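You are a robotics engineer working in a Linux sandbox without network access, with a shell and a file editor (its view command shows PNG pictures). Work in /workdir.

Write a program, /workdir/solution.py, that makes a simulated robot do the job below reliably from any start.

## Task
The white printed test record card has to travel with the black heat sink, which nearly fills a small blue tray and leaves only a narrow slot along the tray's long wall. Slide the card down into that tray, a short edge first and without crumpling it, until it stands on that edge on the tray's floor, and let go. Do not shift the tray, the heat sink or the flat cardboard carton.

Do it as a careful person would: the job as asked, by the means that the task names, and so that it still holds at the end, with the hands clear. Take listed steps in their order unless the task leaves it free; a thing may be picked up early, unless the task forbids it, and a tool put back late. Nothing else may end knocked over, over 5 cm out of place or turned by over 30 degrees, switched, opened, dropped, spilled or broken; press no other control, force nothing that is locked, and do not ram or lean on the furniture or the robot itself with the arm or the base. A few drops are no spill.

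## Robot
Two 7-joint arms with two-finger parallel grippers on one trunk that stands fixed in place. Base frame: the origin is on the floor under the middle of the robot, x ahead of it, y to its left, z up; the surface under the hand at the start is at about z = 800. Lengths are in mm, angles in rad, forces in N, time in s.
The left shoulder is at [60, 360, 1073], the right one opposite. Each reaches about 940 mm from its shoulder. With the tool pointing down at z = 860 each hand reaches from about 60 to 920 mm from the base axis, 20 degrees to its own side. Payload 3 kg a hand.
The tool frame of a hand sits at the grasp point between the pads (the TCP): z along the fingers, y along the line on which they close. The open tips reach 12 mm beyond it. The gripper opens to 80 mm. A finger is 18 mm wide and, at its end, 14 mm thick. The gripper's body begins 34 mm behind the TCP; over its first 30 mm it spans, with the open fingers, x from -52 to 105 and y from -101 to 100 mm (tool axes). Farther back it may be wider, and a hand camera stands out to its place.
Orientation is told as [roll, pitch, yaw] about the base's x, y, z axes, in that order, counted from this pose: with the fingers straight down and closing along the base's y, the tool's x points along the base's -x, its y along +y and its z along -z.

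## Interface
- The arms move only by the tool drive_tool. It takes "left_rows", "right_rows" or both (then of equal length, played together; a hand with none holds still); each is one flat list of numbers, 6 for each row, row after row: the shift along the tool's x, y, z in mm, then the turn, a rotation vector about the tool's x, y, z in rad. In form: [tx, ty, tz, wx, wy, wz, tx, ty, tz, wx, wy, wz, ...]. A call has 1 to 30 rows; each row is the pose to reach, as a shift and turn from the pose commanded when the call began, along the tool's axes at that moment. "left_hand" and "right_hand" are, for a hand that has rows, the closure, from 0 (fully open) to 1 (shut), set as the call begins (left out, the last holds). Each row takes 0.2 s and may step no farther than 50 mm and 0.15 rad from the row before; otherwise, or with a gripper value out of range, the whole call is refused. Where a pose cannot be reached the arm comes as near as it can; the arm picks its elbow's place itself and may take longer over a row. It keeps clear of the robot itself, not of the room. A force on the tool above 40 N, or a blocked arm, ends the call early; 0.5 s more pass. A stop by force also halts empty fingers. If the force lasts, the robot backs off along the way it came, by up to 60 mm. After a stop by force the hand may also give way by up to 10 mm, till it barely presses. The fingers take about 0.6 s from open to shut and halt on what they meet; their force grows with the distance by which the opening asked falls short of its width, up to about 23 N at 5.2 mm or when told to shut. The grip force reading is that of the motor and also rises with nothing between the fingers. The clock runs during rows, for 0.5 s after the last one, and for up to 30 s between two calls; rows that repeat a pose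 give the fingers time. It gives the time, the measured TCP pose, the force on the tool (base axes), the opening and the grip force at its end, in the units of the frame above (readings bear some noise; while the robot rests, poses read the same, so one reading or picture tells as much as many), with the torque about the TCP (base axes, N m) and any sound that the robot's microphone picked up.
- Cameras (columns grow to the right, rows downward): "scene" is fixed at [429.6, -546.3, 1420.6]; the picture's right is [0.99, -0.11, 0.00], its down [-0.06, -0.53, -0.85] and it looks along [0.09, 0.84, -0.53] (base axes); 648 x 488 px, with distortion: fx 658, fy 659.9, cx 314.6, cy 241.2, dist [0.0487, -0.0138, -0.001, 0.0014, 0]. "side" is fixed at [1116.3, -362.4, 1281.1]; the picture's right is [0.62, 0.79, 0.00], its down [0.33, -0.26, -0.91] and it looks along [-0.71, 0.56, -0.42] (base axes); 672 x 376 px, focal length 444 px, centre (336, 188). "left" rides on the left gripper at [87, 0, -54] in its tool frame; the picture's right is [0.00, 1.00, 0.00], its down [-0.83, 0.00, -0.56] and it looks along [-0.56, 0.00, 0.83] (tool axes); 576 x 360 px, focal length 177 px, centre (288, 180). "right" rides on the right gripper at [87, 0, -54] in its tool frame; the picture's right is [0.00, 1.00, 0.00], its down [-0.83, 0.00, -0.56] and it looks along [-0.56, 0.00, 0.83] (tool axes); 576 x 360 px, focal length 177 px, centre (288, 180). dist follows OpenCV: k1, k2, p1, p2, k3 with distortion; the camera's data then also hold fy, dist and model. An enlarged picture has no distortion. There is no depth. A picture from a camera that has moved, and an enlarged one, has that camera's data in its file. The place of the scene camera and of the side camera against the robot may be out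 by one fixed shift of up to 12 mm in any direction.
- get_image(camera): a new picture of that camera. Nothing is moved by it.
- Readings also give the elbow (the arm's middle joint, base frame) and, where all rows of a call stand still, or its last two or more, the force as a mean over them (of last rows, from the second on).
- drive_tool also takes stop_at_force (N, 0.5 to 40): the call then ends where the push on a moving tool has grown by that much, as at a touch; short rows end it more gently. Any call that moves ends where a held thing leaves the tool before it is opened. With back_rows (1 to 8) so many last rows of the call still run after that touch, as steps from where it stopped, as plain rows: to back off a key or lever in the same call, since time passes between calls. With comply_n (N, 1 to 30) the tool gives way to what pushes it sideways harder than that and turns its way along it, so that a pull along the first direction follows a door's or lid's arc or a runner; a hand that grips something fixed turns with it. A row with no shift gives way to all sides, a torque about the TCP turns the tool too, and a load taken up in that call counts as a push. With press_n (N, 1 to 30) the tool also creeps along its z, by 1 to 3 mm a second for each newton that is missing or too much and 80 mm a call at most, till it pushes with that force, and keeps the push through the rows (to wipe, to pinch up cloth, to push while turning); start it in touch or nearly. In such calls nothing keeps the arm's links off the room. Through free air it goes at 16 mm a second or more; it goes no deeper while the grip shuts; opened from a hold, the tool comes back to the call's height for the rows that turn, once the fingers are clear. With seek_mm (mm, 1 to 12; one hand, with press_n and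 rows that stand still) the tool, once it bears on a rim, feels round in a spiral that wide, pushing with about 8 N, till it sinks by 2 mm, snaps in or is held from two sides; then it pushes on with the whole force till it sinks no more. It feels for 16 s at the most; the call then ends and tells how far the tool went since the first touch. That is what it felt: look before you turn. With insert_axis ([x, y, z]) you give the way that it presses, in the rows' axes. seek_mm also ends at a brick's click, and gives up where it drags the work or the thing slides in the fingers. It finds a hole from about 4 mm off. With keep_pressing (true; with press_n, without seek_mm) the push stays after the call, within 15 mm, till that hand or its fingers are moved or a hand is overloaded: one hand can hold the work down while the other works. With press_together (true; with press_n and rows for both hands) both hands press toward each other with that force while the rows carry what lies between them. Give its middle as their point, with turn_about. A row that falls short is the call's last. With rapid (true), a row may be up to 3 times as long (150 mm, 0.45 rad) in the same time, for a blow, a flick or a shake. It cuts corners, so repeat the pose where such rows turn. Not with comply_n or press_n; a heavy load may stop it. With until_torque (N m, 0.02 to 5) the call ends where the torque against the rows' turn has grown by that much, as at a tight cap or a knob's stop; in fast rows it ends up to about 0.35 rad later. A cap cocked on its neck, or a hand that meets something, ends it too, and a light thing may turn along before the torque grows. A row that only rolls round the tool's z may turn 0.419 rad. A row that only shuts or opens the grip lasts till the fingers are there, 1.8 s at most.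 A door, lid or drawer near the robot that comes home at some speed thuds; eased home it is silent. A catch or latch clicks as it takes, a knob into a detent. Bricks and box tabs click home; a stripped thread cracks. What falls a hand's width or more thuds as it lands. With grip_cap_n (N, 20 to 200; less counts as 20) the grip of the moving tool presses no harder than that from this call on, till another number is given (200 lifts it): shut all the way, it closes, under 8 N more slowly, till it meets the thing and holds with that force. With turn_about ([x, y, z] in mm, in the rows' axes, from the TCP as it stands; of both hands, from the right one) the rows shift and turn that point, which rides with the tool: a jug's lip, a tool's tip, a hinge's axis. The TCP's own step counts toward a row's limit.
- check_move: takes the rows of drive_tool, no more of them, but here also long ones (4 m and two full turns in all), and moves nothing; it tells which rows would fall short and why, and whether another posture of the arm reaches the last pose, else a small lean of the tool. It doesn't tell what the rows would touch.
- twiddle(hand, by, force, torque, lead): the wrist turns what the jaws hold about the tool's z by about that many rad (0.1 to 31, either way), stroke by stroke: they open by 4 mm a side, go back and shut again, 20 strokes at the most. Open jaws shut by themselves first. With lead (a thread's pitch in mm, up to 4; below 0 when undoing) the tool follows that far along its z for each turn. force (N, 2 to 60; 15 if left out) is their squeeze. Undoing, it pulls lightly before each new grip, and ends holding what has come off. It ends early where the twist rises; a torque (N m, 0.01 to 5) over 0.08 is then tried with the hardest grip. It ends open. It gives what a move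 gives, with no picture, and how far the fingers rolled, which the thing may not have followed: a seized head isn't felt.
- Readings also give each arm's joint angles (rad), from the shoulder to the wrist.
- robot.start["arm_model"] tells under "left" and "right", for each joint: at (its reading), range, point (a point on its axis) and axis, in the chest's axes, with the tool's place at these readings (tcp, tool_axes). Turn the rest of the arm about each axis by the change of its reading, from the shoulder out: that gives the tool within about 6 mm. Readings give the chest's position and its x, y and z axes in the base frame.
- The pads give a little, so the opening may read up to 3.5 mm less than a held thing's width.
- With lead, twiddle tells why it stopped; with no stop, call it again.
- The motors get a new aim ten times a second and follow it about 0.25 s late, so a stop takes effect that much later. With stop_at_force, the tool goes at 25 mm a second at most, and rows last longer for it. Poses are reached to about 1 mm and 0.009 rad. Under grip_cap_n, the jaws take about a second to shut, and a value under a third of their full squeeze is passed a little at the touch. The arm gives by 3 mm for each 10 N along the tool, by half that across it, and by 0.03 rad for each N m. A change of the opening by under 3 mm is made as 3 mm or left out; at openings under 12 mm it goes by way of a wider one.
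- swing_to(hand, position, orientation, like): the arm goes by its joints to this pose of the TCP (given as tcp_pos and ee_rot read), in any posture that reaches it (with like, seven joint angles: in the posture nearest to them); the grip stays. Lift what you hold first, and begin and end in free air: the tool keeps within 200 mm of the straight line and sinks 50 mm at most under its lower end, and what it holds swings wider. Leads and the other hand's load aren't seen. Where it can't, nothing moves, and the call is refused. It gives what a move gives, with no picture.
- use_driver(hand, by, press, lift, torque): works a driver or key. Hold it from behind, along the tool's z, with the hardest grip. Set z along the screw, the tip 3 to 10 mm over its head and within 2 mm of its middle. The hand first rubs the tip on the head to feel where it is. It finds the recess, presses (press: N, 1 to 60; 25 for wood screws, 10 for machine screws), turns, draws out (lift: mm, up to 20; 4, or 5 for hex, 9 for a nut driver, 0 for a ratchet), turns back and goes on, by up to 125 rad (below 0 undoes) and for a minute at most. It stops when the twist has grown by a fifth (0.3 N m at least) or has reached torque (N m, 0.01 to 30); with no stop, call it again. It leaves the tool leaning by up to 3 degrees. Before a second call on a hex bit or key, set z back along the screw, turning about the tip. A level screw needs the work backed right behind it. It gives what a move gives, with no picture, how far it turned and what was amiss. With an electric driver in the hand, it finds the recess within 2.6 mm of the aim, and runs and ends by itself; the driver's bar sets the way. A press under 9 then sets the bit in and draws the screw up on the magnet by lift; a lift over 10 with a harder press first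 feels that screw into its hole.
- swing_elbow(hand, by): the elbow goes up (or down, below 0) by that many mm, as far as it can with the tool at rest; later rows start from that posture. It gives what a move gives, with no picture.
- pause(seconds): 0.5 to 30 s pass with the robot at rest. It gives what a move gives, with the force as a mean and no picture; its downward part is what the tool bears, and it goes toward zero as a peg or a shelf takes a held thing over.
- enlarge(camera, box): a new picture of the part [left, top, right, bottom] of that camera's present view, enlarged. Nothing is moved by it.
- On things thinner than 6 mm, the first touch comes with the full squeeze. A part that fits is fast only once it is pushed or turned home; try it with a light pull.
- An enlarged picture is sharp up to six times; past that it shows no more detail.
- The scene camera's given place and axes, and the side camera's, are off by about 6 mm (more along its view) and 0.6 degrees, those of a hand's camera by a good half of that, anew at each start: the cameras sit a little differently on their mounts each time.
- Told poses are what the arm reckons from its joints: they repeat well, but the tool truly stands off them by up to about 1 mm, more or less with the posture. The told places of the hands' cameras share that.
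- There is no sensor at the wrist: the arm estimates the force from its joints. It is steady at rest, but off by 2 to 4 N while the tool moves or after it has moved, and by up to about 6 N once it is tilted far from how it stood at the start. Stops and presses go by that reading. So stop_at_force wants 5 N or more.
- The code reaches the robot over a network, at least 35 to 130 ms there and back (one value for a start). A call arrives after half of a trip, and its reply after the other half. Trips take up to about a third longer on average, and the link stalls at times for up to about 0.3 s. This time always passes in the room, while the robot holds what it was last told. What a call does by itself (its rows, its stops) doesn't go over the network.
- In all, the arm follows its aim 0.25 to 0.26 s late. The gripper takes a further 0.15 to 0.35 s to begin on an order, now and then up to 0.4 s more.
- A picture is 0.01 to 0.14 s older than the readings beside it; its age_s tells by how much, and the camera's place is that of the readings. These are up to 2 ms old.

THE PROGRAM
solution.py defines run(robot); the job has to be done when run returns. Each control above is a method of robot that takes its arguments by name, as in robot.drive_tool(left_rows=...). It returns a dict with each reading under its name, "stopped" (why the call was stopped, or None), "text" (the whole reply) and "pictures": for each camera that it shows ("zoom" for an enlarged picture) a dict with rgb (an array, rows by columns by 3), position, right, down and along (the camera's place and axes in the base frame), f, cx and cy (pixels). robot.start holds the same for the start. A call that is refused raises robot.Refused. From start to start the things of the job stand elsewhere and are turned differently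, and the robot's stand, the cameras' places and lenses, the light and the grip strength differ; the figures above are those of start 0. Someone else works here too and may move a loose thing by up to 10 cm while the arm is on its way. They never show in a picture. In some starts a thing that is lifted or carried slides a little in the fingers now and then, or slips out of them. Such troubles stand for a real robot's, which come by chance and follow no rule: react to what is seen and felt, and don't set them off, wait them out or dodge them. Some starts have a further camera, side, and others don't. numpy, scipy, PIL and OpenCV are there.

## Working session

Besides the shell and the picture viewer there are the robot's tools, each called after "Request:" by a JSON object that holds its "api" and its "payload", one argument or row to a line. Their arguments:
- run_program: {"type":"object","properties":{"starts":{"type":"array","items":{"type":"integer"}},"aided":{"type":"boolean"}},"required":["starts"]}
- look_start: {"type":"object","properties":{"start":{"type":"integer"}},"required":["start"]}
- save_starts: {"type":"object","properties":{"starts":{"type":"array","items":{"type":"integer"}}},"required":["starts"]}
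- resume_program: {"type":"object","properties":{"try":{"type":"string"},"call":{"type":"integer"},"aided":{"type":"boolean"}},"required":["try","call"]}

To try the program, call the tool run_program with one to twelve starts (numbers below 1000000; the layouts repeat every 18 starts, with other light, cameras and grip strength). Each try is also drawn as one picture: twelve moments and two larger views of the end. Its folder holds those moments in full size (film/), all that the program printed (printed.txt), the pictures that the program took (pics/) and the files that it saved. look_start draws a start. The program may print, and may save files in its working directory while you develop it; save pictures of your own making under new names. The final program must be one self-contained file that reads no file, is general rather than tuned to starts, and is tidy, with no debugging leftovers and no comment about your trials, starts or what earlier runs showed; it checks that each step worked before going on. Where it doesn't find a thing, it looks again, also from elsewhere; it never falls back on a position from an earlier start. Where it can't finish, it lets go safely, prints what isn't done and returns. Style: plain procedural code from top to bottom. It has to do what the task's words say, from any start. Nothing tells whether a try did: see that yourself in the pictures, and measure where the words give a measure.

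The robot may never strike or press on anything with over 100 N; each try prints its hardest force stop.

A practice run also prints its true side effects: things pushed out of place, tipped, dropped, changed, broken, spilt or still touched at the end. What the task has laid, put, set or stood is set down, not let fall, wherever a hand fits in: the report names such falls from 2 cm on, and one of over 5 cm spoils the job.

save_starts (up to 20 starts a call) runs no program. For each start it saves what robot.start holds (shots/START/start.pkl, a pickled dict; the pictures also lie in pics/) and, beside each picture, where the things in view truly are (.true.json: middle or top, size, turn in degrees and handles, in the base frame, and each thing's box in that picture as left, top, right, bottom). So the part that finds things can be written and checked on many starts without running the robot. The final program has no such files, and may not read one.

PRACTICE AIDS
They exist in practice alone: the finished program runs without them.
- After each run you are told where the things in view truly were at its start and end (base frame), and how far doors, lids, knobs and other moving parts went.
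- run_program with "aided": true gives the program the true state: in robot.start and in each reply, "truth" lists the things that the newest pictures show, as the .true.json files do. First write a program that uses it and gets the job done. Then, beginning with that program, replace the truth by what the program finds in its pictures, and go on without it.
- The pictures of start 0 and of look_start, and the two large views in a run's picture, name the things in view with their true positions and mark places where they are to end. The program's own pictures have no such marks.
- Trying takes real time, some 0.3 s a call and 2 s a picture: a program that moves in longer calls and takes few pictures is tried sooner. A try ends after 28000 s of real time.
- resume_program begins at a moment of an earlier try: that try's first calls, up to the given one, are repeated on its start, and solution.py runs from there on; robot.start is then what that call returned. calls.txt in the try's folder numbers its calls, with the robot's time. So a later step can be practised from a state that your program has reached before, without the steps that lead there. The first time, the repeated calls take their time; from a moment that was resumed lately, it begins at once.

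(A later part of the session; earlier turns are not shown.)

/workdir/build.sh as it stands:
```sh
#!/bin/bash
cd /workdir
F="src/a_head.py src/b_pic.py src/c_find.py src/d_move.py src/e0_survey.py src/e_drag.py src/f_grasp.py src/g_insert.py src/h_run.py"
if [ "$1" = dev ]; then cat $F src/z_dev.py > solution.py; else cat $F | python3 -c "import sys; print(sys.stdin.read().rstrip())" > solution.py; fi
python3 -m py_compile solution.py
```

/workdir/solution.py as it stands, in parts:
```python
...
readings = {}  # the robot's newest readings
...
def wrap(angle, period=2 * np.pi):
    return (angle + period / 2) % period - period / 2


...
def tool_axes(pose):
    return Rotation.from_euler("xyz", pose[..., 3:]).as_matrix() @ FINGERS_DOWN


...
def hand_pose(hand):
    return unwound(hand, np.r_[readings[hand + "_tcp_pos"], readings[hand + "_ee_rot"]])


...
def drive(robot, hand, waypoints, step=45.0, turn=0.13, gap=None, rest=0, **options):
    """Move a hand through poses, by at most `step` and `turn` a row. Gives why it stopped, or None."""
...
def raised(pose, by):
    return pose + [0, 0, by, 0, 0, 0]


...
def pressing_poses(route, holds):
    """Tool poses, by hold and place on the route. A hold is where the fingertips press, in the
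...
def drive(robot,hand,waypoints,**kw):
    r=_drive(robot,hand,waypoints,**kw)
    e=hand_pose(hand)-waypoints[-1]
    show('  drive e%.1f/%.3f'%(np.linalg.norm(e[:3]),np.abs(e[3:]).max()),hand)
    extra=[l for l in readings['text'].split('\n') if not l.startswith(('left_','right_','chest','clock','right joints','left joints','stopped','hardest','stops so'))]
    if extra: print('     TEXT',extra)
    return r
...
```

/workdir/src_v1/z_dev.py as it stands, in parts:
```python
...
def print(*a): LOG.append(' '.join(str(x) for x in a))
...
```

Request:
{"api": "run_program", "payload": {
  "starts": [361,362,364,367,369,370,371,372,373,374,376,377],
  "aided": true
}}

```text
start 361: the program ran to its end; ended at 97 s after 55 calls; force stops 0; side effects: none; picture: runs/022_start361/film.png
truly, at the start (base frame, mm): test record card middle [815.0, -213.0, 800.0], turned 174.0 degrees; small box top [648.0, 153.0, 862.0], turned -45.0 degrees; heat sink middle [653.0, 158.0, 885.0], turned -45.0 degrees; small blue tray middle [648.0, 153.0, 885.0], turned -45.0 degrees; flat carton middle [646.0, 151.0, 829.0], turned -45.0 degrees; parts bin middle [813.0, 467.0, 863.0], turned -45.0 degrees
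truly, at the end (base frame, mm): test record card middle [633.0, 138.0, 936.0], turned 45.0 degrees; small box top [648.0, 153.0, 862.0], turned -45.0 degrees; heat sink middle [653.0, 158.0, 885.0], turned -45.0 degrees; small blue tray middle [648.0, 153.0, 885.0], turned -45.0 degrees
The card stands in the slot.

start 362: the program ran to its end; ended at 125 s after 65 calls; force stops 0; side effects: none; picture: runs/022_start362/film.png
truly, at the start (base frame, mm): test record card middle [749.0, -105.0, 800.0], turned 141.0 degrees; small box top [629.0, 125.0, 862.0], turned -45.0 degrees; heat sink middle [634.0, 130.0, 885.0], turned -45.0 degrees; small blue tray middle [629.0, 125.0, 885.0], turned -45.0 degrees; flat carton middle [627.0, 123.0, 829.0], turned -45.0 degrees
truly, at the end (base frame, mm): test record card middle [616.0, 110.0, 935.0], turned 45.0 degrees; small box top [629.0, 125.0, 862.0], turned -45.0 degrees
The card stands in the slot.

start 364: the program ran to its end; ended at 107 s after 65 calls; force stops 0; side effects: none; picture: runs/022_start364/film.png
truly, at the start (base frame, mm): test record card middle [861.0, -142.0, 800.0], turned 172.0 degrees; small box top [639.0, 144.0, 862.0], turned -45.0 degrees; heat sink middle [644.0, 149.0, 885.0], turned -45.0 degrees; small blue tray middle [639.0, 144.0, 885.0], turned -45.0 degrees; flat carton middle [637.0, 142.0, 829.0], turned -45.0 degrees; parts bin middle [813.0, 467.0, 863.0], turned -45.0 degrees
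truly, at the end (base frame, mm): test record card middle [624.0, 130.0, 936.0], turned 45.0 degrees; small box top [639.0, 144.0, 862.0], turned -45.0 degrees; heat sink middle [644.0, 149.0, 885.0], turned -45.0 degrees; small blue tray middle [639.0, 144.0, 885.0], turned -45.0 degrees
The card stands in the slot.

start 367: the program ran to its end; ended at 125 s after 64 calls; force stops 0; side effects: none; picture: runs/022_start367/film.png
truly, at the start (base frame, mm): test record card middle [817.0, 12.0, 800.0], turned -167.0 degrees; heat sink middle [583.0, 110.0, 885.0], turned -45.0 degrees; small blue tray middle [578.0, 105.0, 885.0], turned -45.0 degrees; flat carton middle [576.0, 103.0, 829.0], turned -45.0 degrees; parts bin middle [778.0, 502.0, 863.0], turned -45.0 degrees
truly, at the end (base frame, mm): test record card middle [563.0, 91.0, 936.0], turned 45.0 degrees; small box top [578.0, 105.0, 862.0], turned -45.0 degrees; heat sink middle [583.0, 110.0, 885.0], turned -45.0 degrees; small blue tray middle [578.0, 105.0, 885.0], turned -45.0 degrees
    lying card None
The card stands in the slot.

start 369: the program ran to its end; ended at 102 s after 55 calls; force stops 0; side effects: none; picture: runs/022_start369/film.png
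truly, at the start (base frame, mm): test record card middle [849.0, -174.0, 800.0], turned 172.0 degrees; small box top [568.0, 116.0, 862.0], turned -45.0 degrees; heat sink middle [573.0, 121.0, 885.0], turned -45.0 degrees; small blue tray middle [568.0, 116.0, 885.0], turned -45.0 degrees; flat carton middle [566.0, 113.0, 829.0], turned -45.0 degrees; parts bin middle [813.0, 467.0, 863.0], turned -45.0 degrees
truly, at the end (base frame, mm): test record card middle [552.0, 103.0, 936.0], turned 45.0 degrees; small box top [568.0, 116.0, 862.0], turned -45.0 degrees; heat sink middle [573.0, 121.0, 885.0], turned -45.0 degrees; small blue tray middle [568.0, 116.0, 885.0], turned -45.0 degrees
The card stands in the slot.

start 370: the program ran to its end; ended at 108 s after 58 calls; force stops 0; side effects: none; picture: runs/022_start370/film.png
truly, at the start (base frame, mm): test record card middle [791.0, 94.0, 800.0], turned 129.0 degrees; small box top [525.0, 229.0, 862.0], turned -45.0 degrees; heat sink middle [530.0, 234.0, 885.0], turned -45.0 degrees; small blue tray middle [525.0, 229.0, 885.0], turned -45.0 degrees; flat carton middle [523.0, 227.0, 829.0], turned -45.0 degrees
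truly, at the end (base frame, mm): test record card middle [510.0, 214.0, 936.0], turned -135.0 degrees; small box top [525.0, 229.0, 862.0], turned -45.0 degrees; heat sink middle [530.0, 234.0, 885.0], turned -45.0 degrees; small blue tray middle [525.0, 229.0, 885.0], turned -45.0 degrees; flat carton middle [523.0, 227.0, 829.0], turned -45.0 degrees
The card stands in the slot.

start 371: the program ran to its end; ended at 129 s after 72 calls; force stops 1, the hardest at 40 N; side effects: none; picture: runs/022_start371/film.png
truly, at the start (base frame, mm): test record card middle [805.0, -185.0, 800.0], turned 137.0 degrees; small box top [526.0, 157.0, 862.0], turned -45.0 degrees; heat sink middle [531.0, 162.0, 885.0], turned -45.0 degrees; small blue tray middle [526.0, 157.0, 885.0], turned -45.0 degrees; flat carton middle [524.0, 155.0, 829.0], turned -45.0 degrees
truly, at the end (base frame, mm): test record card middle [511.0, 143.0, 936.0], turned 45.0 degrees; small box top [526.0, 157.0, 862.0], turned -45.0 degrees; heat sink middle [531.0, 162.0, 885.0], turned -45.0 degrees; small blue tray middle [526.0, 157.0, 885.0], turned -45.0 degrees; flat carton middle [524.0, 155.0, 829.0], turned -45.0 degrees
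    lying card None
  drive e7.3/0.381 r t=36.3 uvz 604.2 449.2 814.1 [0.    0.257 3.33 ] ht hand): the force on the tool passed its limit at 40 N (the readings are from after
The card stands in the slot.

start 372: the program ran to its end; ended at 106 s after 52 calls; force stops 0; side effects: none; picture: runs/022_start372/film.png
truly, at the start (base frame, mm): test record card middle [805.0, 40.0, 800.0], turned 66.0 degrees; small box top [547.0, 207.0, 862.0], turned -45.0 degrees; heat sink middle [552.0, 212.0, 885.0], turned -45.0 degrees; small blue tray middle [547.0, 207.0, 885.0], turned -45.0 degrees; flat carton middle [544.0, 205.0, 829.0], turned -45.0 degrees
truly, at the end (base frame, mm): test record card middle [532.0, 193.0, 936.0], turned -135.0 degrees; small box top [547.0, 207.0, 862.0], turned -45.0 degrees; heat sink middle [552.0, 212.0, 885.0], turned -45.0 degrees; small blue tray middle [547.0, 207.0, 885.0], turned -45.0 degrees; flat carton middle [544.0, 205.0, 829.0], turned -45.0 degrees
    lying card None
The card stands in the slot.

start 373: the program ran to its end; ended at 89 s after 44 calls; force stops 0; side effects: none; picture: runs/022_start373/film.png
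truly, at the start (base frame, mm): test record card middle [769.0, -25.0, 800.0], turned -166.0 degrees; small box top [625.0, 130.0, 862.0], turned -45.0 degrees; heat sink middle [630.0, 135.0, 885.0], turned -45.0 degrees; small blue tray middle [625.0, 130.0, 885.0], turned -45.0 degrees; flat carton middle [623.0, 128.0, 829.0], turned -45.0 degrees; parts bin middle [813.0, 467.0, 863.0], turned -45.0 degrees
truly, at the end (base frame, mm): test record card middle [593.0, 98.0, 933.0], turned -135.0 degrees; small box top [625.0, 130.0, 862.0], turned -45.0 degrees; heat sink middle [630.0, 135.0, 885.0], turned -45.0 degrees
The card stands in the slot.

start 374: the program ran to its end; ended at 226 s after 109 calls; force stops 0; side effects: none; picture: runs/022_start374/film.png
truly, at the start (base frame, mm): test record card middle [684.0, 257.0, 800.0], turned 103.0 degrees; small box top [494.0, 190.0, 862.0], turned -45.0 degrees; heat sink middle [499.0, 195.0, 885.0], turned -45.0 degrees; small blue tray middle [494.0, 190.0, 885.0], turned -45.0 degrees; blue screw tray middle [686.0, 615.0, 831.0], turned -45.0 degrees; flat carton middle [491.0, 187.0, 829.0], turned -45.0 degrees; parts bin middle [813.0, 467.0, 863.0], turned -45.0 degrees
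truly, at the end (base frame, mm): test record card middle [478.0, 176.0, 936.0], turned -135.0 degrees; small box top [494.0, 190.0, 862.0], turned -45.0 degrees; heat sink middle [499.0, 195.0, 885.0], turned -45.0 degrees; small blue tray middle [494.0, 190.0, 885.0], turned -45.0 degrees; flat carton middle [491.0, 187.0, 829.0], turned -45.0 degrees
    lying card None
    lying card None
The card stands in the slot.

start 376: the program ran to its end; ended at 119 s after 60 calls; force stops 0; side effects: none; picture: runs/022_start376/film.png
truly, at the start (base frame, mm): test record card middle [914.0, -129.0, 800.0], turned -45.0 degrees; small box top [686.0, 121.0, 862.0], turned -45.0 degrees; heat sink middle [691.0, 126.0, 885.0], turned -45.0 degrees; small blue tray middle [686.0, 121.0, 885.0], turned -45.0 degrees; flat carton middle [684.0, 118.0, 829.0], turned -45.0 degrees
truly, at the end (base frame, mm): test record card middle [670.0, 106.0, 936.0], turned 45.0 degrees; small box top [686.0, 121.0, 862.0], turned -45.0 degrees
The card stands in the slot.

start 377: the program ran to its end; ended at 128 s after 77 calls; force stops 0; side effects: none; picture: runs/022_start377/film.png
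truly, at the start (base frame, mm): test record card middle [883.0, -145.0, 800.0], turned 73.0 degrees; small box top [573.0, 111.0, 862.0], turned -45.0 degrees; heat sink middle [578.0, 116.0, 885.0], turned -45.0 degrees; small blue tray middle [573.0, 111.0, 885.0], turned -45.0 degrees; flat carton middle [571.0, 108.0, 829.0], turned -45.0 degrees
truly, at the end (base frame, mm): test record card middle [556.0, 98.0, 936.0], turned -135.0 degrees; small box top [573.0, 111.0, 862.0], turned -45.0 degrees; heat sink middle [578.0, 116.0, 885.0], turned -45.0 degrees; small blue tray middle [573.0, 111.0, 885.0], turned -45.0 degrees
The card stands in the slot.
```

```bash
cd /workdir && for s in 371 374; do echo == $s; grep -v "^    \(edge\|clutter\)" runs/022_start$s/log.txt | sed 's/ q \[.*el [0-9]*//; s/stopped in row \([0-9]*\).*changed by.*/touch/' | cut -c1-150 | awk '/watch|upright/{exit} {print}' | grep -v "gap 39\|gap 40" | tail -n +8; done
```

```text
== 371
  drive e1.4/0.002 l t=8.7 uvz -20.9 587.0 1128.6 [-0.002 -0.002 -0.001] F [-1.6, -0.6, -1.1] gap 80.2 
  drive e1.2/0.002 r t=11.0 uvz 693.4 439.3 988.0 [-0.002  0.082 -0.791] F [1.5, -0.2, 2.0] gap 80.2 
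    [get_image right] true card uvz 700 438 800 yaw 137 tilt 0 z [800.0, 800.0]
    lying card uv 696.9 442.1 yaw -43.0
    drag right 78.0 [18.    0.    0.79  0.  ] 22 23 tall 0
  drive e0.2/0.003 r t=15.3 uvz 714.7 442.8 842.8 [0.    0.    0.031] F [2.0, 0.3, 0.7] gap 80.2 
    [get_image right] true card uvz 724 489 800 yaw 138 tilt 0 z [800.0, 800.0]
    lying card None
  drive e0.6/0.000 r t=16.6 uvz 715.2 442.9 878.2 [0.    0.    0.031] F [1.1, 0.8, -0.5] gap 80.2 
  drive e0.3/0.003 r t=19.3 uvz 691.6 442.2 989.2 [ 0.003  0.086 -0.782] F [0.7, 1.1, 0.8] gap 80.2 
    [get_image right] true card uvz 724 489 800 yaw 138 tilt 0 z [800.0, 800.0]
    lying card uv 721.3 493.5 yaw -41.8
    drag right 78.0 [-18.     0.     3.93   0.25] 16 26 tall 0
  drive e1.0/0.006 r t=29.2 uvz 706.9 495.3 844.9 [0.004 0.248 3.204] F [2.4, 0.5, 1.1] gap 80.2 
    [get_image right] true card uvz 724 489 800 yaw 138 tilt 0 z [800.0, 800.0]
    lying card uv 728.8 488.5 yaw -41.8
  drive e0.7/0.006 r t=30.2 uvz 705.9 496.0 821.9 [-0.005  0.255  3.192] F [1.5, 2.0, 2.0] gap 80.2 
  drive e11.7/0.003 r t=31.5 uvz 706.2 495.8 814.0 [-2.000e-03  2.490e-01  3.195e+00] F [1.9, -0.1, 2.0] gap 80.2 touch
    [get_image right] true card uvz 723 490 800 yaw 138 tilt 0 z [800.0, 800.0]
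    lying card uv 729.3 489.1 yaw -41.7
  drive e1.4/0.005 r t=32.9 uvz 707.2 497.0 813.6 [0.    0.255 3.203] F [-1.9, 0.4, 16.0] gap 80.2 
  drive e7.3/0.381 r t=36.3 uvz 604.2 449.2 814.1 [0.    0.257 3.33 ] F [2.2, 0.9, 2.8] gap 80.2 stopped in row 15 (right hand): the force on the tool
  drive e0.8/0.001 r t=37.5 uvz 604.6 449.0 848.4 [0.    0.258 3.33 ] F [2.3, 1.0, -0.8] gap 80.2 
  drive e0.4/0.005 r t=46.2 uvz 673.7 468.0 1005.8 [ 0.005 -0.11  -0.3  ] F [0.5, 1.5, 1.5] gap 80.2 
    [get_image right] true card uvz 629 450 800 yaw 146 tilt 0 z [800.0, 800.0]
    lying card uv 623.6 452.3 yaw -33.7
    drag right 78.0 [18.    0.    0.79  0.  ] 14 15 tall 0
  drive e1.2/0.005 r t=50.0 uvz 641.6 455.0 842.0 [-0.005  0.003  0.202] F [1.8, -0.1, 0.7] gap 80.2 
    [get_image right] true card uvz 629 450 800 yaw 146 tilt 0 z [800.0, 800.0]
    lying card uv 624.3 449.5 yaw -33.8
  drive e1.2/0.005 r t=51.0 uvz 640.9 455.5 821.8 [0.004 0.    0.203] F [2.0, 0.2, 3.0] gap 80.2 
  drive e11.4/0.004 r t=52.6 uvz 641.6 456.2 812.1 [0.002 0.002 0.194] F [1.8, -0.2, 3.1] gap 80.2 touch
    [get_image right] true card uvz 629 451 800 yaw 146 tilt 0 z [800.0, 800.0]
    lying card uv 623.9 450.1 yaw -33.6
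  drive e1.5/0.004 r t=54.1 uvz 642.0 457.1 811.9 [-0.002 -0.003  0.202] F [-1.1, -1.2, 16.0] gap 79.8 
  drive e2.8/0.013 r t=59.7 uvz 620.3 419.5 812.0 [ 0.    -0.005  1.461] F [3.4, 2.9, 16.8] gap 79.0 
  drive e10.7/0.005 r t=60.8 uvz 619.7 415.5 837.1 [ 0.005 -0.002  1.466] F [0.7, 1.1, 0.2] gap 80.2 
  drive e1.4/0.006 r t=66.2 uvz 612.9 399.5 988.6 [-0.005  0.077 -0.78 ] F [1.5, 0.3, 1.8] gap 80.2 
    [get_image right] true card uvz 623 402 800 yaw -146 tilt 0 z [800.0, 800.0]
    lying card uv 619.9 406.1 yaw 34.1
    drag right 62.0 [18.    0.   -0.79  0.  ] 3 3 tall 0
  drive e1.0/0.007 r t=69.5 uvz 623.6 424.5 843.3 [ 0.007  0.002 -0.188] F [1.1, -0.1, 1.7] gap 61.9 
    [get_image right] true card uvz 623 402 800 yaw -146 tilt 0 z [800.0, 800.0]
    lying card uv 618.5 403.4 yaw 34.2
  drive e0.7/0.002 r t=70.5 uvz 623.5 423.3 820.2 [-0.002  0.    -0.188] F [1.0, 1.8, 1.8] gap 61.9 
  drive e11.5/0.002 r t=72.0 uvz 623.7 424.0 812.2 [-0.002  0.    -0.188] F [0.9, 1.2, 2.5] gap 61.9 touch
    [get_image right] true card uvz 623 404 800 yaw -146 tilt 0 z [800.0, 800.0]
    lying card uv 619.1 404.2 yaw 34.2
  drive e1.0/0.005 r t=73.4 uvz 623.8 424.5 811.9 [ 0.    -0.005 -0.188] F [-2.2, -0.8, 16.7] gap 61.9 
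  drive e2.4/0.013 r t=74.8 uvz 619.4 415.4 812.0 [ 0.    -0.01  -0.012] F [5.8, 3.7, 15.2] gap 61.9 
  drive e11.2/0.010 r t=76.0 uvz 618.7 412.0 836.4 [ 0.     0.    -0.002] F [1.3, -0.4, -0.8] gap 61.9 
  drive e0.5/0.002 r t=78.9 uvz 614.5 395.2 988.7 [ 0.     0.085 -0.785] F [2.3, 0.9, 2.0] gap 80.2 
    [get_image right] true card uvz 622 392 800 yaw -136 tilt 0 z [800.0, 800.0]
    lying card uv 619.1 396.1 yaw 44.1
  drive e1.7/0.005 l t=84.8 uvz 118.7 597.2 1096.3 [ 0.005 -0.799 -1.569] F [2.3, -3.1, 4.4] gap 80.2 
    [get_image left] true card uvz 622 392 800 yaw -136 tilt 0 z [800.0, 800.0]
    [enlarge left] true card uvz 622 392 800 yaw -136 tilt 0 z [800.0, 800.0]
    tray 261.5 485.9 912.9 yaw -45.17
    [get_image right] true card uvz 622 392 800 yaw -136 tilt 0 z [800.0, 800.0]
    lying card uv 618.6 388.6 yaw 44.0
  drive e0.5/0.003 r t=94.5 uvz 617.8 336.8 799.9 [ 1.569 -0.003 -0.803] F [2.1, 2.4, 4.8] gap 0.0 
  drive e0.5/0.004 r t=95.7 uvz 618.0 336.2 824.5 [ 1.567 -0.004 -0.803] F [1.7, 3.4, 1.4] gap 0.0 
  drive e2.7/0.004 r t=105.0 uvz 263.0 451.7 1071.6 [ 0.003 -0.003 -0.784] F [1.9, 0.1, 1.5] gap 0.0 
    [enlarge left] true card uvz 265 452 1017 yaw -106 tilt 90 z [943.0, 1091.0]
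    tray 261.8 485.5 912.7 yaw -45.14
== 374
  drive e1.2/0.005 l t=8.6 uvz -20.9 588.0 1130.0 [-0.005  0.005 -0.002] F [-0.6, 0.8, 0.2] gap 80.0 
  drive e0.5/0.003 r t=10.7 uvz 269.8 591.7 1016.0 [ 0.002 -0.214  0.269] F [0.8, -1.5, 0.5] gap 80.0 
    [get_image right] true card uvz 302 665 800 yaw 103 tilt 0 z [800.0, 800.0]
    lying card uv 298.9 665.9 yaw -76.3
    drag left 78.0 [-18.     0.    -0.79   0.  ] 40 41 tall 741
  drive e1.3/0.005 r t=18.0 uvz 566.9 141.8 1129.9 [0.005 0.    0.003] F [1.5, 0.1, -1.0] gap 80.0 
  drive e2.0/0.007 l t=23.8 uvz 282.6 677.0 842.9 [ 0.003  0.007 -2.114] F [-0.4, 2.0, 0.9] gap 80.0 
    [get_image left] true card uvz 356 615 800 yaw 104 tilt 0 z [800.0, 800.0]
    lying card None
  drive e0.3/0.000 l t=25.0 uvz 282.6 677.0 878.2 [ 0.003  0.007 -2.114] F [0.2, -0.3, 0.8] gap 80.0 
  drive e0.7/0.004 l t=29.8 uvz -20.7 587.1 1130.5 [-0.004 -0.002  0.004] F [0.4, 0.5, 0.8] gap 80.0 
  drive e2.1/0.002 r t=33.2 uvz 257.8 589.0 1013.7 [-0.002 -0.211  0.283] F [0.9, -2.1, -0.7] gap 80.0 
    [get_image right] true card uvz 356 615 800 yaw 104 tilt 0 z [800.0, 800.0]
    lying card uv 353.3 616.7 yaw -75.9
    drag left 78.0 [ 0.   32.   -1.57  0.  ] 29 33 tall 574
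  drive e2.2/0.007 r t=40.6 uvz 564.9 143.5 1130.0 [-0.002  0.002  0.007] F [0.5, -1.1, -0.1] gap 80.0 
  drive e1.8/0.005 l t=46.9 uvz 368.4 643.6 841.7 [ 0.    -0.005 -2.896] F [0.3, 0.5, 0.2] gap 80.0 
    [get_image left] true card uvz 356 615 800 yaw 104 tilt 0 z [800.0, 800.0]
    lying card uv 340.8 611.5 yaw -76.2
  drive e0.4/0.003 l t=48.1 uvz 369.8 644.5 820.5 [-3.000e-03  2.000e-03 -2.894e+00] F [0.1, -0.5, 0.5] gap 80.0 
  drive e12.1/0.002 l t=49.6 uvz 370.6 644.4 812.8 [-2.000e-03  2.000e-03 -2.894e+00] F [-0.6, 0.0, 0.9] gap 80.0 touch
    [get_image left] true card uvz 358 615 800 yaw 104 tilt 0 z [800.0, 800.0]
    lying card None
  drive e1.4/0.001 l t=50.8 uvz 369.7 644.3 846.8 [-3.000e-03  2.000e-03 -2.894e+00] F [-1.1, 1.2, -0.5] gap 80.0 
  drive e0.5/0.004 l t=57.2 uvz -21.4 587.0 1130.5 [-0.004 -0.003  0.002] F [-0.3, 1.5, -0.5] gap 80.0 
  drive e1.1/0.002 r t=61.3 uvz 316.9 569.4 1007.6 [ 0.002 -0.129  0.112] F [0.3, 1.0, -1.7] gap 80.0 
    [get_image right] true card uvz 358 615 800 yaw 104 tilt 0 z [800.0, 800.0]
    lying card uv 354.8 617.4 yaw -76.0
    drag left 78.0 [ 0.   41.    1.57  0.  ] 27 31 tall 480
  drive e1.6/0.002 r t=67.9 uvz 565.3 140.1 1130.8 [0.    0.    0.002] F [1.3, -0.4, 0.1] gap 80.0 
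  drive e0.8/0.007 l t=71.6 uvz 375.8 652.7 841.9 [0.    0.007 0.251] F [0.2, 0.5, -0.4] gap 80.0 
    [get_image left] true card uvz 358 615 800 yaw 104 tilt 0 z [800.0, 800.0]
    lying card uv 358.7 615.7 yaw -76.3
  drive e0.5/0.006 l t=72.7 uvz 375.6 652.2 820.8 [ 0.003 -0.002  0.238] F [-0.4, 0.7, 0.4] gap 80.0 
  drive e12.0/0.009 l t=74.2 uvz 376.5 653.5 812.7 [ 0.    -0.003  0.235] F [-0.8, 0.8, 1.1] gap 80.0 touch
    [get_image left] true card uvz 359 616 800 yaw 104 tilt 0 z [800.0, 800.0]
    lying card uv 350.9 619.9 yaw -75.9
  drive e1.2/0.006 l t=75.7 uvz 376.4 653.6 812.4 [ 0.    -0.004  0.25 ] F [0.0, 3.3, 17.5] gap 80.0 
  drive e1.9/0.008 l t=83.2 uvz 522.7 434.9 812.2 [ 0.    -0.002 -0.368] F [0.3, 6.1, 19.1] gap 80.0 
  drive e11.6/0.008 l t=84.4 uvz 520.9 432.5 836.0 [-0.004  0.006 -0.374] F [-0.6, -1.4, 0.7] gap 80.0 
  drive e2.3/0.005 l t=88.8 uvz -22.2 586.1 1128.1 [-0.005 -0.005 -0.   ] F [-0.2, -0.2, 0.9] gap 80.0 
  drive e0.7/0.003 r t=91.2 uvz 478.4 417.5 989.4 [-0.002  0.08  -0.777] F [0.7, -2.2, -0.3] gap 80.0 
    [get_image right] true card uvz 484 415 800 yaw 69 tilt 0 z [800.0, 800.0]
    lying card uv 484.7 418.3 yaw 69.4
    drag right 78.0 [18.    0.   -0.79  0.  ] 6 7 tall 0
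  drive e1.0/0.005 r t=95.8 uvz 477.2 435.0 843.6 [0.004 0.    0.431] F [0.8, -0.7, 0.5] gap 80.0 
    [get_image right] true card uvz 484 415 800 yaw 69 tilt 0 z [800.0, 800.0]
    lying card uv 482.7 416.9 yaw 69.5
  drive e1.1/0.005 r t=96.9 uvz 477.4 434.8 819.6 [-0.003  0.     0.421] F [1.9, -1.4, 2.0] gap 80.0 
  drive e12.0/0.005 r t=98.2 uvz 477.6 434.9 812.7 [-0.003 -0.002  0.421] F [1.0, -0.9, 2.4] gap 80.0 touch
    [get_image right] true card uvz 484 415 800 yaw 69 tilt 0 z [800.0, 800.0]
    lying card uv 483.5 417.1 yaw 69.5
  drive e1.1/0.005 r t=99.7 uvz 477.4 435.6 812.2 [ 0.    -0.005  0.427] F [-2.8, -3.2, 17.5] gap 80.0 
  drive e3.0/0.015 r t=102.0 uvz 482.8 419.9 812.3 [ 0.002 -0.007  0.108] F [4.9, 2.0, 18.3] gap 80.0 
  drive e12.1/0.012 r t=103.2 uvz 482.6 415.3 836.1 [0.005 0.005 0.097] F [1.0, 0.1, -1.3] gap 80.0 
  drive e1.7/0.006 r t=106.2 uvz 477.9 400.0 989.8 [ 0.002  0.084 -0.782] F [2.6, -0.9, -0.2] gap 80.0 
    [get_image right] true card uvz 482 396 800 yaw 51 tilt 0 z [800.0, 800.0]
    lying card uv 483.1 399.0 yaw 51.2
  drive e0.6/0.005 l t=111.2 uvz 74.7 593.0 1096.2 [ 0.005 -0.799 -1.567] F [-0.9, 3.3, -0.7] gap 80.0 
    [get_image left] true card uvz 482 396 800 yaw 51 tilt 0 z [800.0, 800.0]
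    [enlarge left] true card uvz 482 396 800 yaw 51 tilt 0 z [800.0, 800.0]
    tray 208.8 488.1 922.1 yaw -45.00
    [get_image right] true card uvz 482 396 800 yaw 51 tilt 0 z [800.0, 800.0]
    lying card uv 484.2 392.6 yaw 51.0
  drive e0.7/0.002 r t=122.3 uvz 490.2 339.7 800.2 [ 1.569  0.    -0.679] F [5.5, -0.9, 1.4] gap 0.0 
  drive e0.5/0.005 r t=123.5 uvz 489.7 340.3 824.6 [ 1.576 -0.002 -0.679] F [6.0, -2.2, -0.3] gap 0.0 
  drive e0.3/0.001 r t=131.7 uvz 217.6 450.8 1069.8 [ 0.    0.   -0.78] F [1.9, -0.8, -0.3] gap 0.0 
    [enlarge left] true card uvz 479 460 800 yaw 47 tilt 0 z [800.0, 800.0]
    tray 209.0 488.2 922.0 yaw -45.11
```

```bash
cd /workdir && tail -42 runs/022_start373/log.txt | sed 's/ q \[.*el [0-9]*//' | cut -c1-170
```

```text
  drive e0.2/0.006 r t=32.1 uvz 564.8 391.0 989.0 [-0.004  0.084 -0.797] F [-2.2, 1.2, 0.8] gap 80.0 
    [get_image right] true card uvz 566 395 800 yaw -141 tilt 0 z [800.0, 800.0]
    lying card uv 565.4 392.1 yaw 39.4
    edge v 360.4 ang -45.12 
  drive e0.6/0.008 l t=37.3 uvz 204.5 649.4 1096.5 [ 0.005 -0.793 -1.581] F [-2.9, 0.2, -0.2] gap 80.0 
    [get_image left] true card uvz 566 395 800 yaw -141 tilt 0 z [800.0, 800.0]
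    [enlarge left] true card uvz 566 395 800 yaw -141 tilt 0 z [800.0, 800.0]
    tray 344.5 541.2 911.6 yaw -44.47
  drive e0.8/0.006 r t=41.4 uvz 554.1 281.9 889.4 [ 1.577 -0.005 -0.887] F [3.8, 0.8, 3.8] gap 40.0 
    [get_image right] true card uvz 566 395 800 yaw -141 tilt 0 z [800.0, 800.0]
    lying card uv 564.6 391.6 yaw 39.4
  drive e0.4/0.009 r t=42.6 uvz 554.2 281.8 799.8 [ 1.569  0.005 -0.874] F [4.5, 0.5, 3.5] gap 40.0 
  drive e0.9/0.004 r t=45.3 uvz 560.5 336.0 800.3 [ 1.567 -0.002 -0.885] F [4.5, -0.9, 3.7] gap 40.0 
  drive e1.0/0.005 r t=47.1 uvz 558.8 335.5 800.1 [ 1.576  0.002 -0.885] F [5.0, -1.5, 6.4] gap 0.0 
  drive e0.6/0.004 r t=48.3 uvz 560.1 336.5 824.9 [ 1.573  0.004 -0.885] F [5.3, -0.5, 2.6] gap 0.0 
  drive e2.3/0.009 r t=56.8 uvz 344.3 505.9 1068.2 [-0.006 -0.009 -0.781] F [-0.9, 0.7, -0.6] gap 0.0 
    [enlarge left] true card uvz 346 506 987 yaw 3 tilt 90 z [913.0, 1061.0]
    tray 346.3 540.5 910.5 yaw -44.30
    upright 341.0 513.1 986.7 rot -0.7 lean 0.3 support 0.95
  drive e0.5/0.002 r t=58.7 uvz 349.0 501.5 1080.0 [ 0.    -0.019 -0.771] F [-0.9, 0.7, 0.2] gap 0.0 
    [enlarge left] true card uvz 351 502 999 yaw 143 tilt 90 z [925.0, 1074.0]
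    tray 346.5 540.4 910.3 yaw -44.37
    upright 347.0 509.2 998.6 rot -0.1 lean 0.0 support 0.94
  drive e0.3/0.003 r t=61.6 uvz 348.7 500.5 1040.7 [ 0.    -0.018 -0.771] F [-0.5, 0.5, 1.1] gap 0.0 
    [enlarge left] true card uvz 351 501 936 yaw -176 tilt 90 z [862.0, 1010.0]
    upright 345.8 508.2 945.3 rot -0.3 lean 0.0 support 1.00
  drive e0.7/0.004 r t=63.0 uvz 349.1 512.7 1036.3 [-0.044 -0.019 -0.771] F [-0.8, -0.2, 1.2] gap 0.0 
    [enlarge left] true card uvz 350 489 933 yaw -135 tilt 73 z [862.0, 1003.0]
    upright 332.2 516.4 948.2 rot 11.5 lean 2.3 support 0.47
  drive e0.9/0.004 r t=65.3 uvz 380.7 513.1 1019.5 [-0.044  0.182 -0.787] F [-1.1, 1.1, 1.7] gap 0.0 
    [enlarge left] true card uvz 350 489 933 yaw -135 tilt 73 z [862.0, 1003.0]
    upright 331.9 517.3 944.7 rot 11.4 lean 2.4 support 0.00
  drive e1.0/0.004 r t=73.7 uvz 560.0 335.6 825.7 [ 1.567 -0.002 -0.887] F [4.9, 0.9, 4.5] gap 0.0 
  drive e0.6/0.007 r t=75.3 uvz 560.1 335.9 801.0 [ 1.571 -0.002 -0.876] F [4.4, 0.8, 3.3] gap 0.0 
  drive e0.0/0.000 r t=77.5 uvz 560.1 335.9 801.0 [ 1.571 -0.002 -0.876] F [4.2, 0.7, 3.6] gap 40.0 
  drive e0.5/0.001 r t=80.6 uvz 558.3 320.2 1013.5 [ 0.771  0.001 -0.883] F [3.2, 0.2, 2.6] gap 40.0 
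    [enlarge left] true card uvz 350 489 933 yaw -135 tilt 73 z [862.0, 1003.0]
    tray 346.5 540.3 910.4 yaw -44.64
    upright 346.9 494.8 931.8 rot -0.2 lean -17.0 support 1.00
The card stands in the slot.
  drive e0.9/0.005 l t=85.4 uvz -21.3 586.0 1129.9 [-0.003  0.002  0.005] F [0.1, -0.9, 0.8] gap 80.0 
  drive e0.6/0.001 r t=88.8 uvz 565.1 141.1 1130.0 [ 0.     0.001 -0.001] F [0.4, 0.3, 1.1] gap 40.0 
```

```bash
cd /workdir && awk '/t=131.7/{p=1} p' runs/022_start374/log.txt | grep -v "^    \(edge\|clutter\)" | sed 's/ q \[.*el [0-9]*//; s/stopped in row \([0-9]*\).*changed by.*/touch/' | cut -c1-150 | grep -v "true card.*800.0, 800.0" | tail -52; python3 - <<'E'
import glob,re
for f in sorted(glob.glob('runs/0*/log.txt')):
    L=open(f).read().split('\n'); out=[]; z=None
    for l in L:
        m=re.match(r'  drive \S+ r t=\S+ uvz (\S+) (\S+) (\S+) .* gap (\S+)',l)
        if m: z=[float(x) for x in m.groups()]
        m=re.search(r'\[enlarge left\] true card uvz (\S+) (\S+) (\S+)',l)
        if m and z and z[3]<1 and z[2]>950: out.append('%d/%d'%(z[2]-float(m[3])-56,float(m[1])-z[0]))
    if out and f>'runs/008': print(f[5:-8],' '.join(out),end=' | ')
E
```

```text
  drive e1.1/0.007 l t=154.1 uvz -21.4 587.9 1129.5 [-0.007  0.004  0.002] F [0.4, 2.2, 0.9] gap 80.0 
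  drive e0.4/0.004 r t=156.3 uvz 477.6 398.8 988.7 [-0.003  0.084 -0.78 ] F [0.7, -2.0, 0.0] gap 80.0 
    lying card uv 478.5 463.5 yaw 47.4
    drag right 62.0 [18.    0.    0.52  0.  ] 8 8 tall 0
  drive e0.4/0.005 r t=162.6 uvz 477.7 481.6 843.1 [-0.003  0.005  1.353] F [0.0, -1.2, 0.5] gap 62.1 
    lying card uv 476.0 459.7 yaw 47.4
  drive e0.5/0.003 r t=163.7 uvz 478.1 481.3 820.3 [0.003 0.    1.353] F [1.4, -1.7, 0.8] gap 62.1 
  drive e11.9/0.004 r t=165.2 uvz 477.7 481.5 812.6 [ 0.    -0.004  1.353] F [1.8, -1.2, -0.3] gap 62.1 touch
    lying card uv 476.5 460.5 yaw 47.6
  drive e1.6/0.005 r t=166.7 uvz 478.1 483.0 812.2 [ 0.    -0.005  1.353] F [-2.6, -3.6, 16.4] gap 62.1 
  drive e3.3/0.003 r t=168.6 uvz 483.7 415.7 812.2 [ 0.    -0.003  1.319] F [3.5, 3.3, 17.9] gap 61.8 
  drive e11.5/0.006 r t=169.8 uvz 483.9 411.4 836.5 [0.002 0.003 1.316] F [0.5, -1.0, -0.8] gap 62.1 
  drive e0.9/0.004 r t=175.0 uvz 478.1 394.6 988.9 [-0.002  0.08  -0.78 ] F [1.9, -0.6, 0.6] gap 80.0 
    lying card uv 485.4 396.7 yaw 45.5
  drive e0.5/0.003 l t=180.1 uvz 74.4 593.4 1096.3 [ 0.003 -0.799 -1.565] F [-1.6, 0.7, 0.1] gap 80.0 
    tray 208.7 488.3 922.3 yaw -45.01
  drive e1.1/0.003 r t=183.9 uvz 485.9 285.0 890.5 [ 1.574 -0.002 -0.775] F [5.0, -2.5, 1.3] gap 40.0 
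    lying card uv 486.5 390.3 yaw 45.4
  drive e1.2/0.004 r t=185.4 uvz 487.3 283.6 799.7 [ 1.575  0.    -0.773] F [5.2, -1.4, 1.4] gap 40.0 
  drive e0.5/0.004 r t=188.2 uvz 486.2 337.1 799.8 [ 1.567  0.003 -0.779] F [4.0, -3.1, 2.0] gap 40.0 
  drive e0.4/0.002 r t=190.0 uvz 486.3 337.1 800.2 [ 1.569  0.002 -0.778] F [4.0, -3.4, 3.8] gap 0.0 
  drive e1.5/0.007 r t=191.4 uvz 487.0 338.1 823.7 [ 1.572 -0.007 -0.78 ] F [5.1, -1.7, -1.0] gap 0.0 
  drive e2.3/0.005 r t=200.4 uvz 219.1 451.1 1071.8 [-0.003  0.002 -0.777] F [0.4, -0.4, -0.2] gap 0.0 
    [enlarge left] true card uvz 218 451 1016 yaw -83 tilt 90 z [942.0, 1090.0]
    tray 209.2 488.1 922.0 yaw -44.90
    upright 213.5 455.6 1024.6 rot 0.2 lean 0.2 support 0.93
  drive e1.1/0.004 r t=202.3 uvz 214.1 450.9 1057.3 [ 0.004  0.009 -0.786] F [1.3, -0.7, 0.1] gap 0.0 
    [enlarge left] true card uvz 212 451 1001 yaw 90 tilt 90 z [927.0, 1075.0]
    tray 209.4 488.2 921.9 yaw -44.78
    upright 208.0 455.8 1010.0 rot -0.3 lean -0.2 support 0.90
  drive e0.7/0.005 r t=205.1 uvz 215.7 452.1 1018.4 [ 0.002  0.    -0.786] F [1.3, -0.4, -0.4] gap 0.0 
    [enlarge left] true card uvz 214 452 962 yaw 3 tilt 90 z [888.0, 1036.0]
    upright 209.8 456.9 970.4 rot 0.2 lean -0.1 support 0.85
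  drive e1.0/0.007 r t=206.6 uvz 216.1 461.9 1000.3 [-0.052  0.009 -0.778] F [-0.4, -0.6, 0.4] gap 0.0 
    [enlarge left] true card uvz 214 459 944 yaw -140 tilt 93 z [870.0, 1018.0]
    upright 208.9 464.1 953.0 rot -0.1 lean 3.0 support 0.85
  drive e0.9/0.004 r t=207.8 uvz 215.7 461.3 994.7 [-0.042  0.007 -0.778] F [1.2, -0.3, 0.3] gap 0.0 
    [enlarge left] true card uvz 214 459 939 yaw -138 tilt 92 z [864.0, 1013.0]
    upright 208.8 464.0 947.6 rot 0.1 lean 2.4 support 0.86
  drive e0.1/0.009 r t=210.2 uvz 215.7 461.3 994.8 [-0.042  0.007 -0.787] F [1.4, -0.3, 0.6] gap 11.9 
  drive e0.5/0.001 r t=211.9 uvz 215.8 466.8 994.6 [-0.043  0.007 -0.779] F [0.0, -1.8, -0.2] gap 11.9 
  drive e0.5/0.001 r t=213.3 uvz 215.7 466.9 994.5 [-0.043  0.007 -0.779] F [0.0, -1.9, -0.4] gap 15.9 
  drive e1.0/0.008 r t=214.7 uvz 215.8 468.0 995.5 [-0.044  0.007 -0.77 ] F [0.5, -1.2, -1.0] gap 22.0 
  drive e0.6/0.002 r t=216.0 uvz 216.0 466.8 994.4 [-0.044  0.007 -0.778] F [-0.3, -0.3, -0.9] gap 49.9 
  drive e1.0/0.005 r t=217.4 uvz 214.7 467.5 1049.4 [-0.037  0.005 -0.777] F [0.0, -1.1, -1.1] gap 49.9 
    [enlarge left] true card uvz 214 462 936 yaw -135 tilt 95 z [862.0, 1009.0]
    tray 209.5 488.3 921.9 yaw -44.52
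    upright 210.2 465.9 942.7 rot -3.2 lean 1.3 support 0.70
    upright 209.4 467.0 943.9 rot -0.4 lean 3.7 support 0.95
The card stands in the slot.
  drive e0.7/0.002 l t=222.2 uvz -21.1 586.7 1130.7 [-0.002  0.001  0.   ] F [-1.5, -0.5, -1.3] gap 80.0 
  drive e0.9/0.002 r t=226.2 uvz 565.1 141.7 1130.6 [ 0.002  0.    -0.   ] F [0.7, -2.3, -0.8] gap 49.9 
009_start1 3/0 4/0 4/0 4/0 4/0 | 009_start10 -1/-1 -1/-1 0/-1 0/-1 -1/0 | 009_start11 2/2 1/2 2/2 2/3 2/2 | 009_start12 1/1 1/0 1/0 1/0 1/0 | 009_start2 1/1 1/1 2/1 2/1 2/1 | 009_start3 5/-1 5/-2 5/-2 6/-2 6/-2 | 009_start4 4/-2 4/-2 4/0 4/-1 4/-2 | 009_start5 2/5 1/6 1/7 2/6 1/6 | 009_start6 0/-3 0/-2 0/-2 0/-2 0/-2 | 009_start7 1/-5 1/-2 1/-4 1/-3 | 009_start8 -2/-3 -2/-3 -2/-2 -2/-2 -2/-3 | 010_start13 0/1 0/1 0/0 0/0 0/0 | 010_start15 -5/-9 -5/-8 -4/-8 -5/-8 -5/-8 | 010_start17 9/0 10/0 10/0 9/0 9/0 | 010_start25 3/2 3/2 4/1 4/1 3/1 | 010_start28 -2/-5 -2/-5 -2/-5 -1/-6 -1/-5 | 010_start30 7/2 7/2 7/2 7/1 7/3 | 010_start32 2/-1 2/-2 2/-2 3/-2 2/-2 | 010_start34 12/0 12/-3 12/-2 12/-3 12/-2 | 010_start40 1/5 1/5 1/5 1/4 1/5 | 010_start49 -1/-4 -1/-4 -1/-4 -1/-5 -2/-5 | 010_start7 12/3 12/-3 12/-2 12/-2 12/-3 | 010_start9 0/2 0/1 0/1 0/2 0/2 | 011_start100 11/-4 11/-5 11/-3 11/-3 11/-3 | 011_start101 -1/-2 0/-4 -1/-3 -1/-2 0/-4 | 011_start102 0/1 0/2 0/1 0/1 0/2 | 011_start103 -1/0 -2/0 -1/0 -1/1 -1/0 | 011_start104 -2/-2 -3/0 -3/0 -3/0 -3/0 | 011_start105 -1/2 0/2 -1/3 0/2 -1/4 | 011_start106 4/0 3/0 3/0 4/0 3/0 | 011_start15 9/0 8/-10 9/-9 8/-9 8/-9 | 011_start33 12/-2 12/-3 12/-3 12/-3 | 011_start40 2/4 2/4 2/3 2/4 2/3 | 011_start51 0/-2 0/-1 0/-2 0/-2 0/-2 | 011_start69 19/1 19/3 19/4 20/4 19/4 | 022_start361 1/0 0/1 1/2 1/2 0/1 | 022_start362 1/2 2/2 2/3 2/4 2/2 | 022_start364 8/3 8/2 8/2 8/3 8/2 | 022_start367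 11/1 11/0 12/0 11/1 11/1 | 022_start369 -1/-2 -2/-2 -2/-3 -2/-2 -2/-2 | 022_start370 1/-1 2/-1 2/-1 1/-2 1/-1 | 022_start371 -1/2 -1/2 0/2 -1/2 -1/2 | 022_start372 2/1 3/2 3/2 4/2 3/2 | 022_start373 25/1 25/2 48/2 47/0 30/-30 | 022_start374 213/261 0/-1 0/-2 0/-1 0/-2 0/-1 | 022_start376 3/3 3/1 3/1 3/1 3/0 | 022_start377 1/-1 0/-2 1/-1 1/-2 1/-1 0/-1 0/-2 1/-2 1/-1 0/-2 | 
```

```bash
cd /workdir && grep "t=36.3\|t=32.9" runs/022_start371/log.txt | cut -c1-200; grep -n " 32.9 s" runs/022_start371/calls.txt; grep -h "upright" runs/0{09,10,11,22}*/log.txt | awk '{print $NF}' | sort -n | uniq -c | head -20 | paste -sd' '
./build.sh; cat >> solution.py <<'E'


U=np.array([1,-1,0])/2**.5; V=np.array([1,1,0])/2**.5
def truth(robot):
    o=robot.get_image(camera='right')
    for t in o['truth']:
        if t['name']=='test record card': 
            c=np.r_[t['centre'][:2],np.radians(t['yaw'])]; c[2]=-np.pi/4+wrap(c[2]+np.pi/4,np.pi); return c
def run(robot):
    readings.update(robot.start)
    edge=365
    for force,pitch,mode in ((22,0.25,'move'),(22,0.25,'turn'),(22,0,'turn'),(22,0.48,'move')):
        rng=np.random.default_rng(1)
        stops=[]; slips=[]; ends=[]
        card=truth(robot)
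        for k in range(12):
            drive(robot,'right',[raised(hand_pose('right'),15)])
            hold=np.array([[-18,0,3.93,pitch]])
            goal=np.r_[((630,720)[k%2] if mode=='move' else 640)*U[:2]+(edge+110)*V[:2],-np.pi/4+(0 if mode=='move' else 0.3*(-1)**k)]
            route=np.linspace(card,goal,9)
            poses=pressing_poses(route,hold)[0]
            press=dict(press_n=force,insert_axis=(-tool_axes(poses[0])[2]).tolist())
            drive(robot,'right',[raised(poses[0],8)])
            drive(robot,'right',[raised(poses[0],-12)],step=4,stop_at_force=6)
            poses[:,2]=hand_pose('right')[2]
            drive(robot,'right',[poses[0]],rest=3,**press)
            s=drive(robot,'right',poses[1:],step=14,turn=0.07,**press)
            card=truth(robot)
            slips.append((round(np.linalg.norm(card[:2]-goal[:2])),round(np.degrees(card[2]-goal[2]))))
            ends.append(round(readings['right_contact_force'][2]))
            if s: stops.append((k,s[11:18]))
        print(force,pitch,mode,'stops',stops,'\n  slips',slips,'\n  F',ends,readings['right_joint angles'])
E
```

```text
  drive e1.4/0.005 r t=32.9 uvz 707.2 497.0 813.6 [0.    0.255 3.203] F [-1.9, 0.4, 16.0] gap 80.2 q [0.03, 1.16, 0.41, 1.04, -0.57, 0.79, -2.68] el 1130 
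  drive e7.3/0.381 r t=36.3 uvz 604.2 449.2 814.1 [0.    0.257 3.33 ] F [2.2, 0.9, 2.8] gap 80.2 q [-0.02, 0.86, 0.42, 1.61, -0.67, 0.54, -2.56] el 1221 stopped in row 15 (right hand): the force on th
18:18 32.9 s drive_tool
      2 0.00       1 0.47       1 0.61       2 0.62       4 0.63       1 0.65       1 0.66       4 0.67       2 0.68       6 0.69       2 0.70       4 0.71       1 0.74       4 0.75       1 0.79       7 0.80      10 0.81       7 0.82      12 0.83      11 0.84
```

Request:
{"api": "resume_program", "payload": {
  "try": "022_start371",
  "call": 18,
  "aided": true
}}

```text
start 371: the program ran to its end; ended at 354 s after 292 calls; force stops 13, the hardest at 40 N; side effects: test card is still touched; picture: runs/023_start371/film.png
truly, at the start (base frame, mm): test record card middle [805.0, -185.0, 800.0], turned 137.0 degrees; small box top [526.0, 157.0, 862.0], turned -45.0 degrees; heat sink middle [531.0, 162.0, 885.0], turned -45.0 degrees; small blue tray middle [526.0, 157.0, 885.0], turned -45.0 degrees; flat carton middle [524.0, 155.0, 829.0], turned -45.0 degrees
truly, at the end (base frame, mm): test record card middle [783.0, -109.0, 800.0], turned 136.0 degrees; small box top [526.0, 157.0, 862.0], turned -45.0 degrees; steel pin middle [913.0, 49.0, 804.0], turned -45.0 degrees; flat carton middle [524.0, 155.0, 829.0], turned -45.0 degrees; small blue tray middle [526.0, 157.0, 885.0], turned -45.0 degrees; heat sink middle [531.0, 162.0, 885.0], turned -45.0 degrees
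22 0.25 move stops [(1, 'row 2 ('), (3, 'row 7 ('), (5, 'row 5 ('), (7, 'row 3 ('), (9, 'row 2 ('), (11, 'row 2 (')] 
  slips [(6, 0), (86, 0), (5, 0), (32, 0), (3, 0), (62, 0), (6, 0), (83, 0), (4, -1), (86, -1), (5, 0), (84, 1)] 
  F [21, 4, 22, 4, 23, 4, 23, 3, 23, 2, 22, 4] [0.056, 0.958, 0.382, 1.405, -0.634, 0.658, -2.419]
22 0.25 turn stops [(2, 'row 14 ')] 
  slips [(3, 0), (2, 2), (3, -19), (2, 1), (3, -8), (2, 2), (3, -9), (1, 3), (1, -6), (2, 2), (2, -8), (1, 2)] 
  F [21, 18, 5, 22, 22, 23, 21, 23, 22, 22, 25, 22] [0.126, 0.97, 0.316, 1.344, -0.614, 0.726, -2.133]
22 0 turn stops [] 
  slips [(1, -3), (1, 2), (1, -2), (1, 1), (2, -7), (3, 1), (4, -10), (2, 1), (2, -8), (1, 4), (4, -12), (3, 1)] 
  F [21, 23, 22, 22, 24, 22, 22, 21, 23, 25, 22, 24] [0.091, 1.08, 0.407, 1.119, -0.428, 1.016, -2.339]
22 0.48 move stops [(1, 'row 3 ('), (3, 'row 3 ('), (5, 'row 2 ('), (7, 'row 5 ('), (9, 'row 2 ('), (11, 'row 2 (')] 
  slips [(4, -6), (74, -5), (3, -1), (89, -1), (2, -1), (88, -1), (3, 0), (55, 0), (4, 1), (89, 1), (2, 1), (89, 1)] 
  F [22, 4, 21, 4, 23, 5, 22, 4, 22, 4, 22, 4] [0.147, 0.88, 0.213, 1.567, -0.899, 0.344, -2.115]
```

```bash
cd /workdir && cp solution.py exp_turn.py; cp good_v1.py solution.py
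```

```text
(no output)
```

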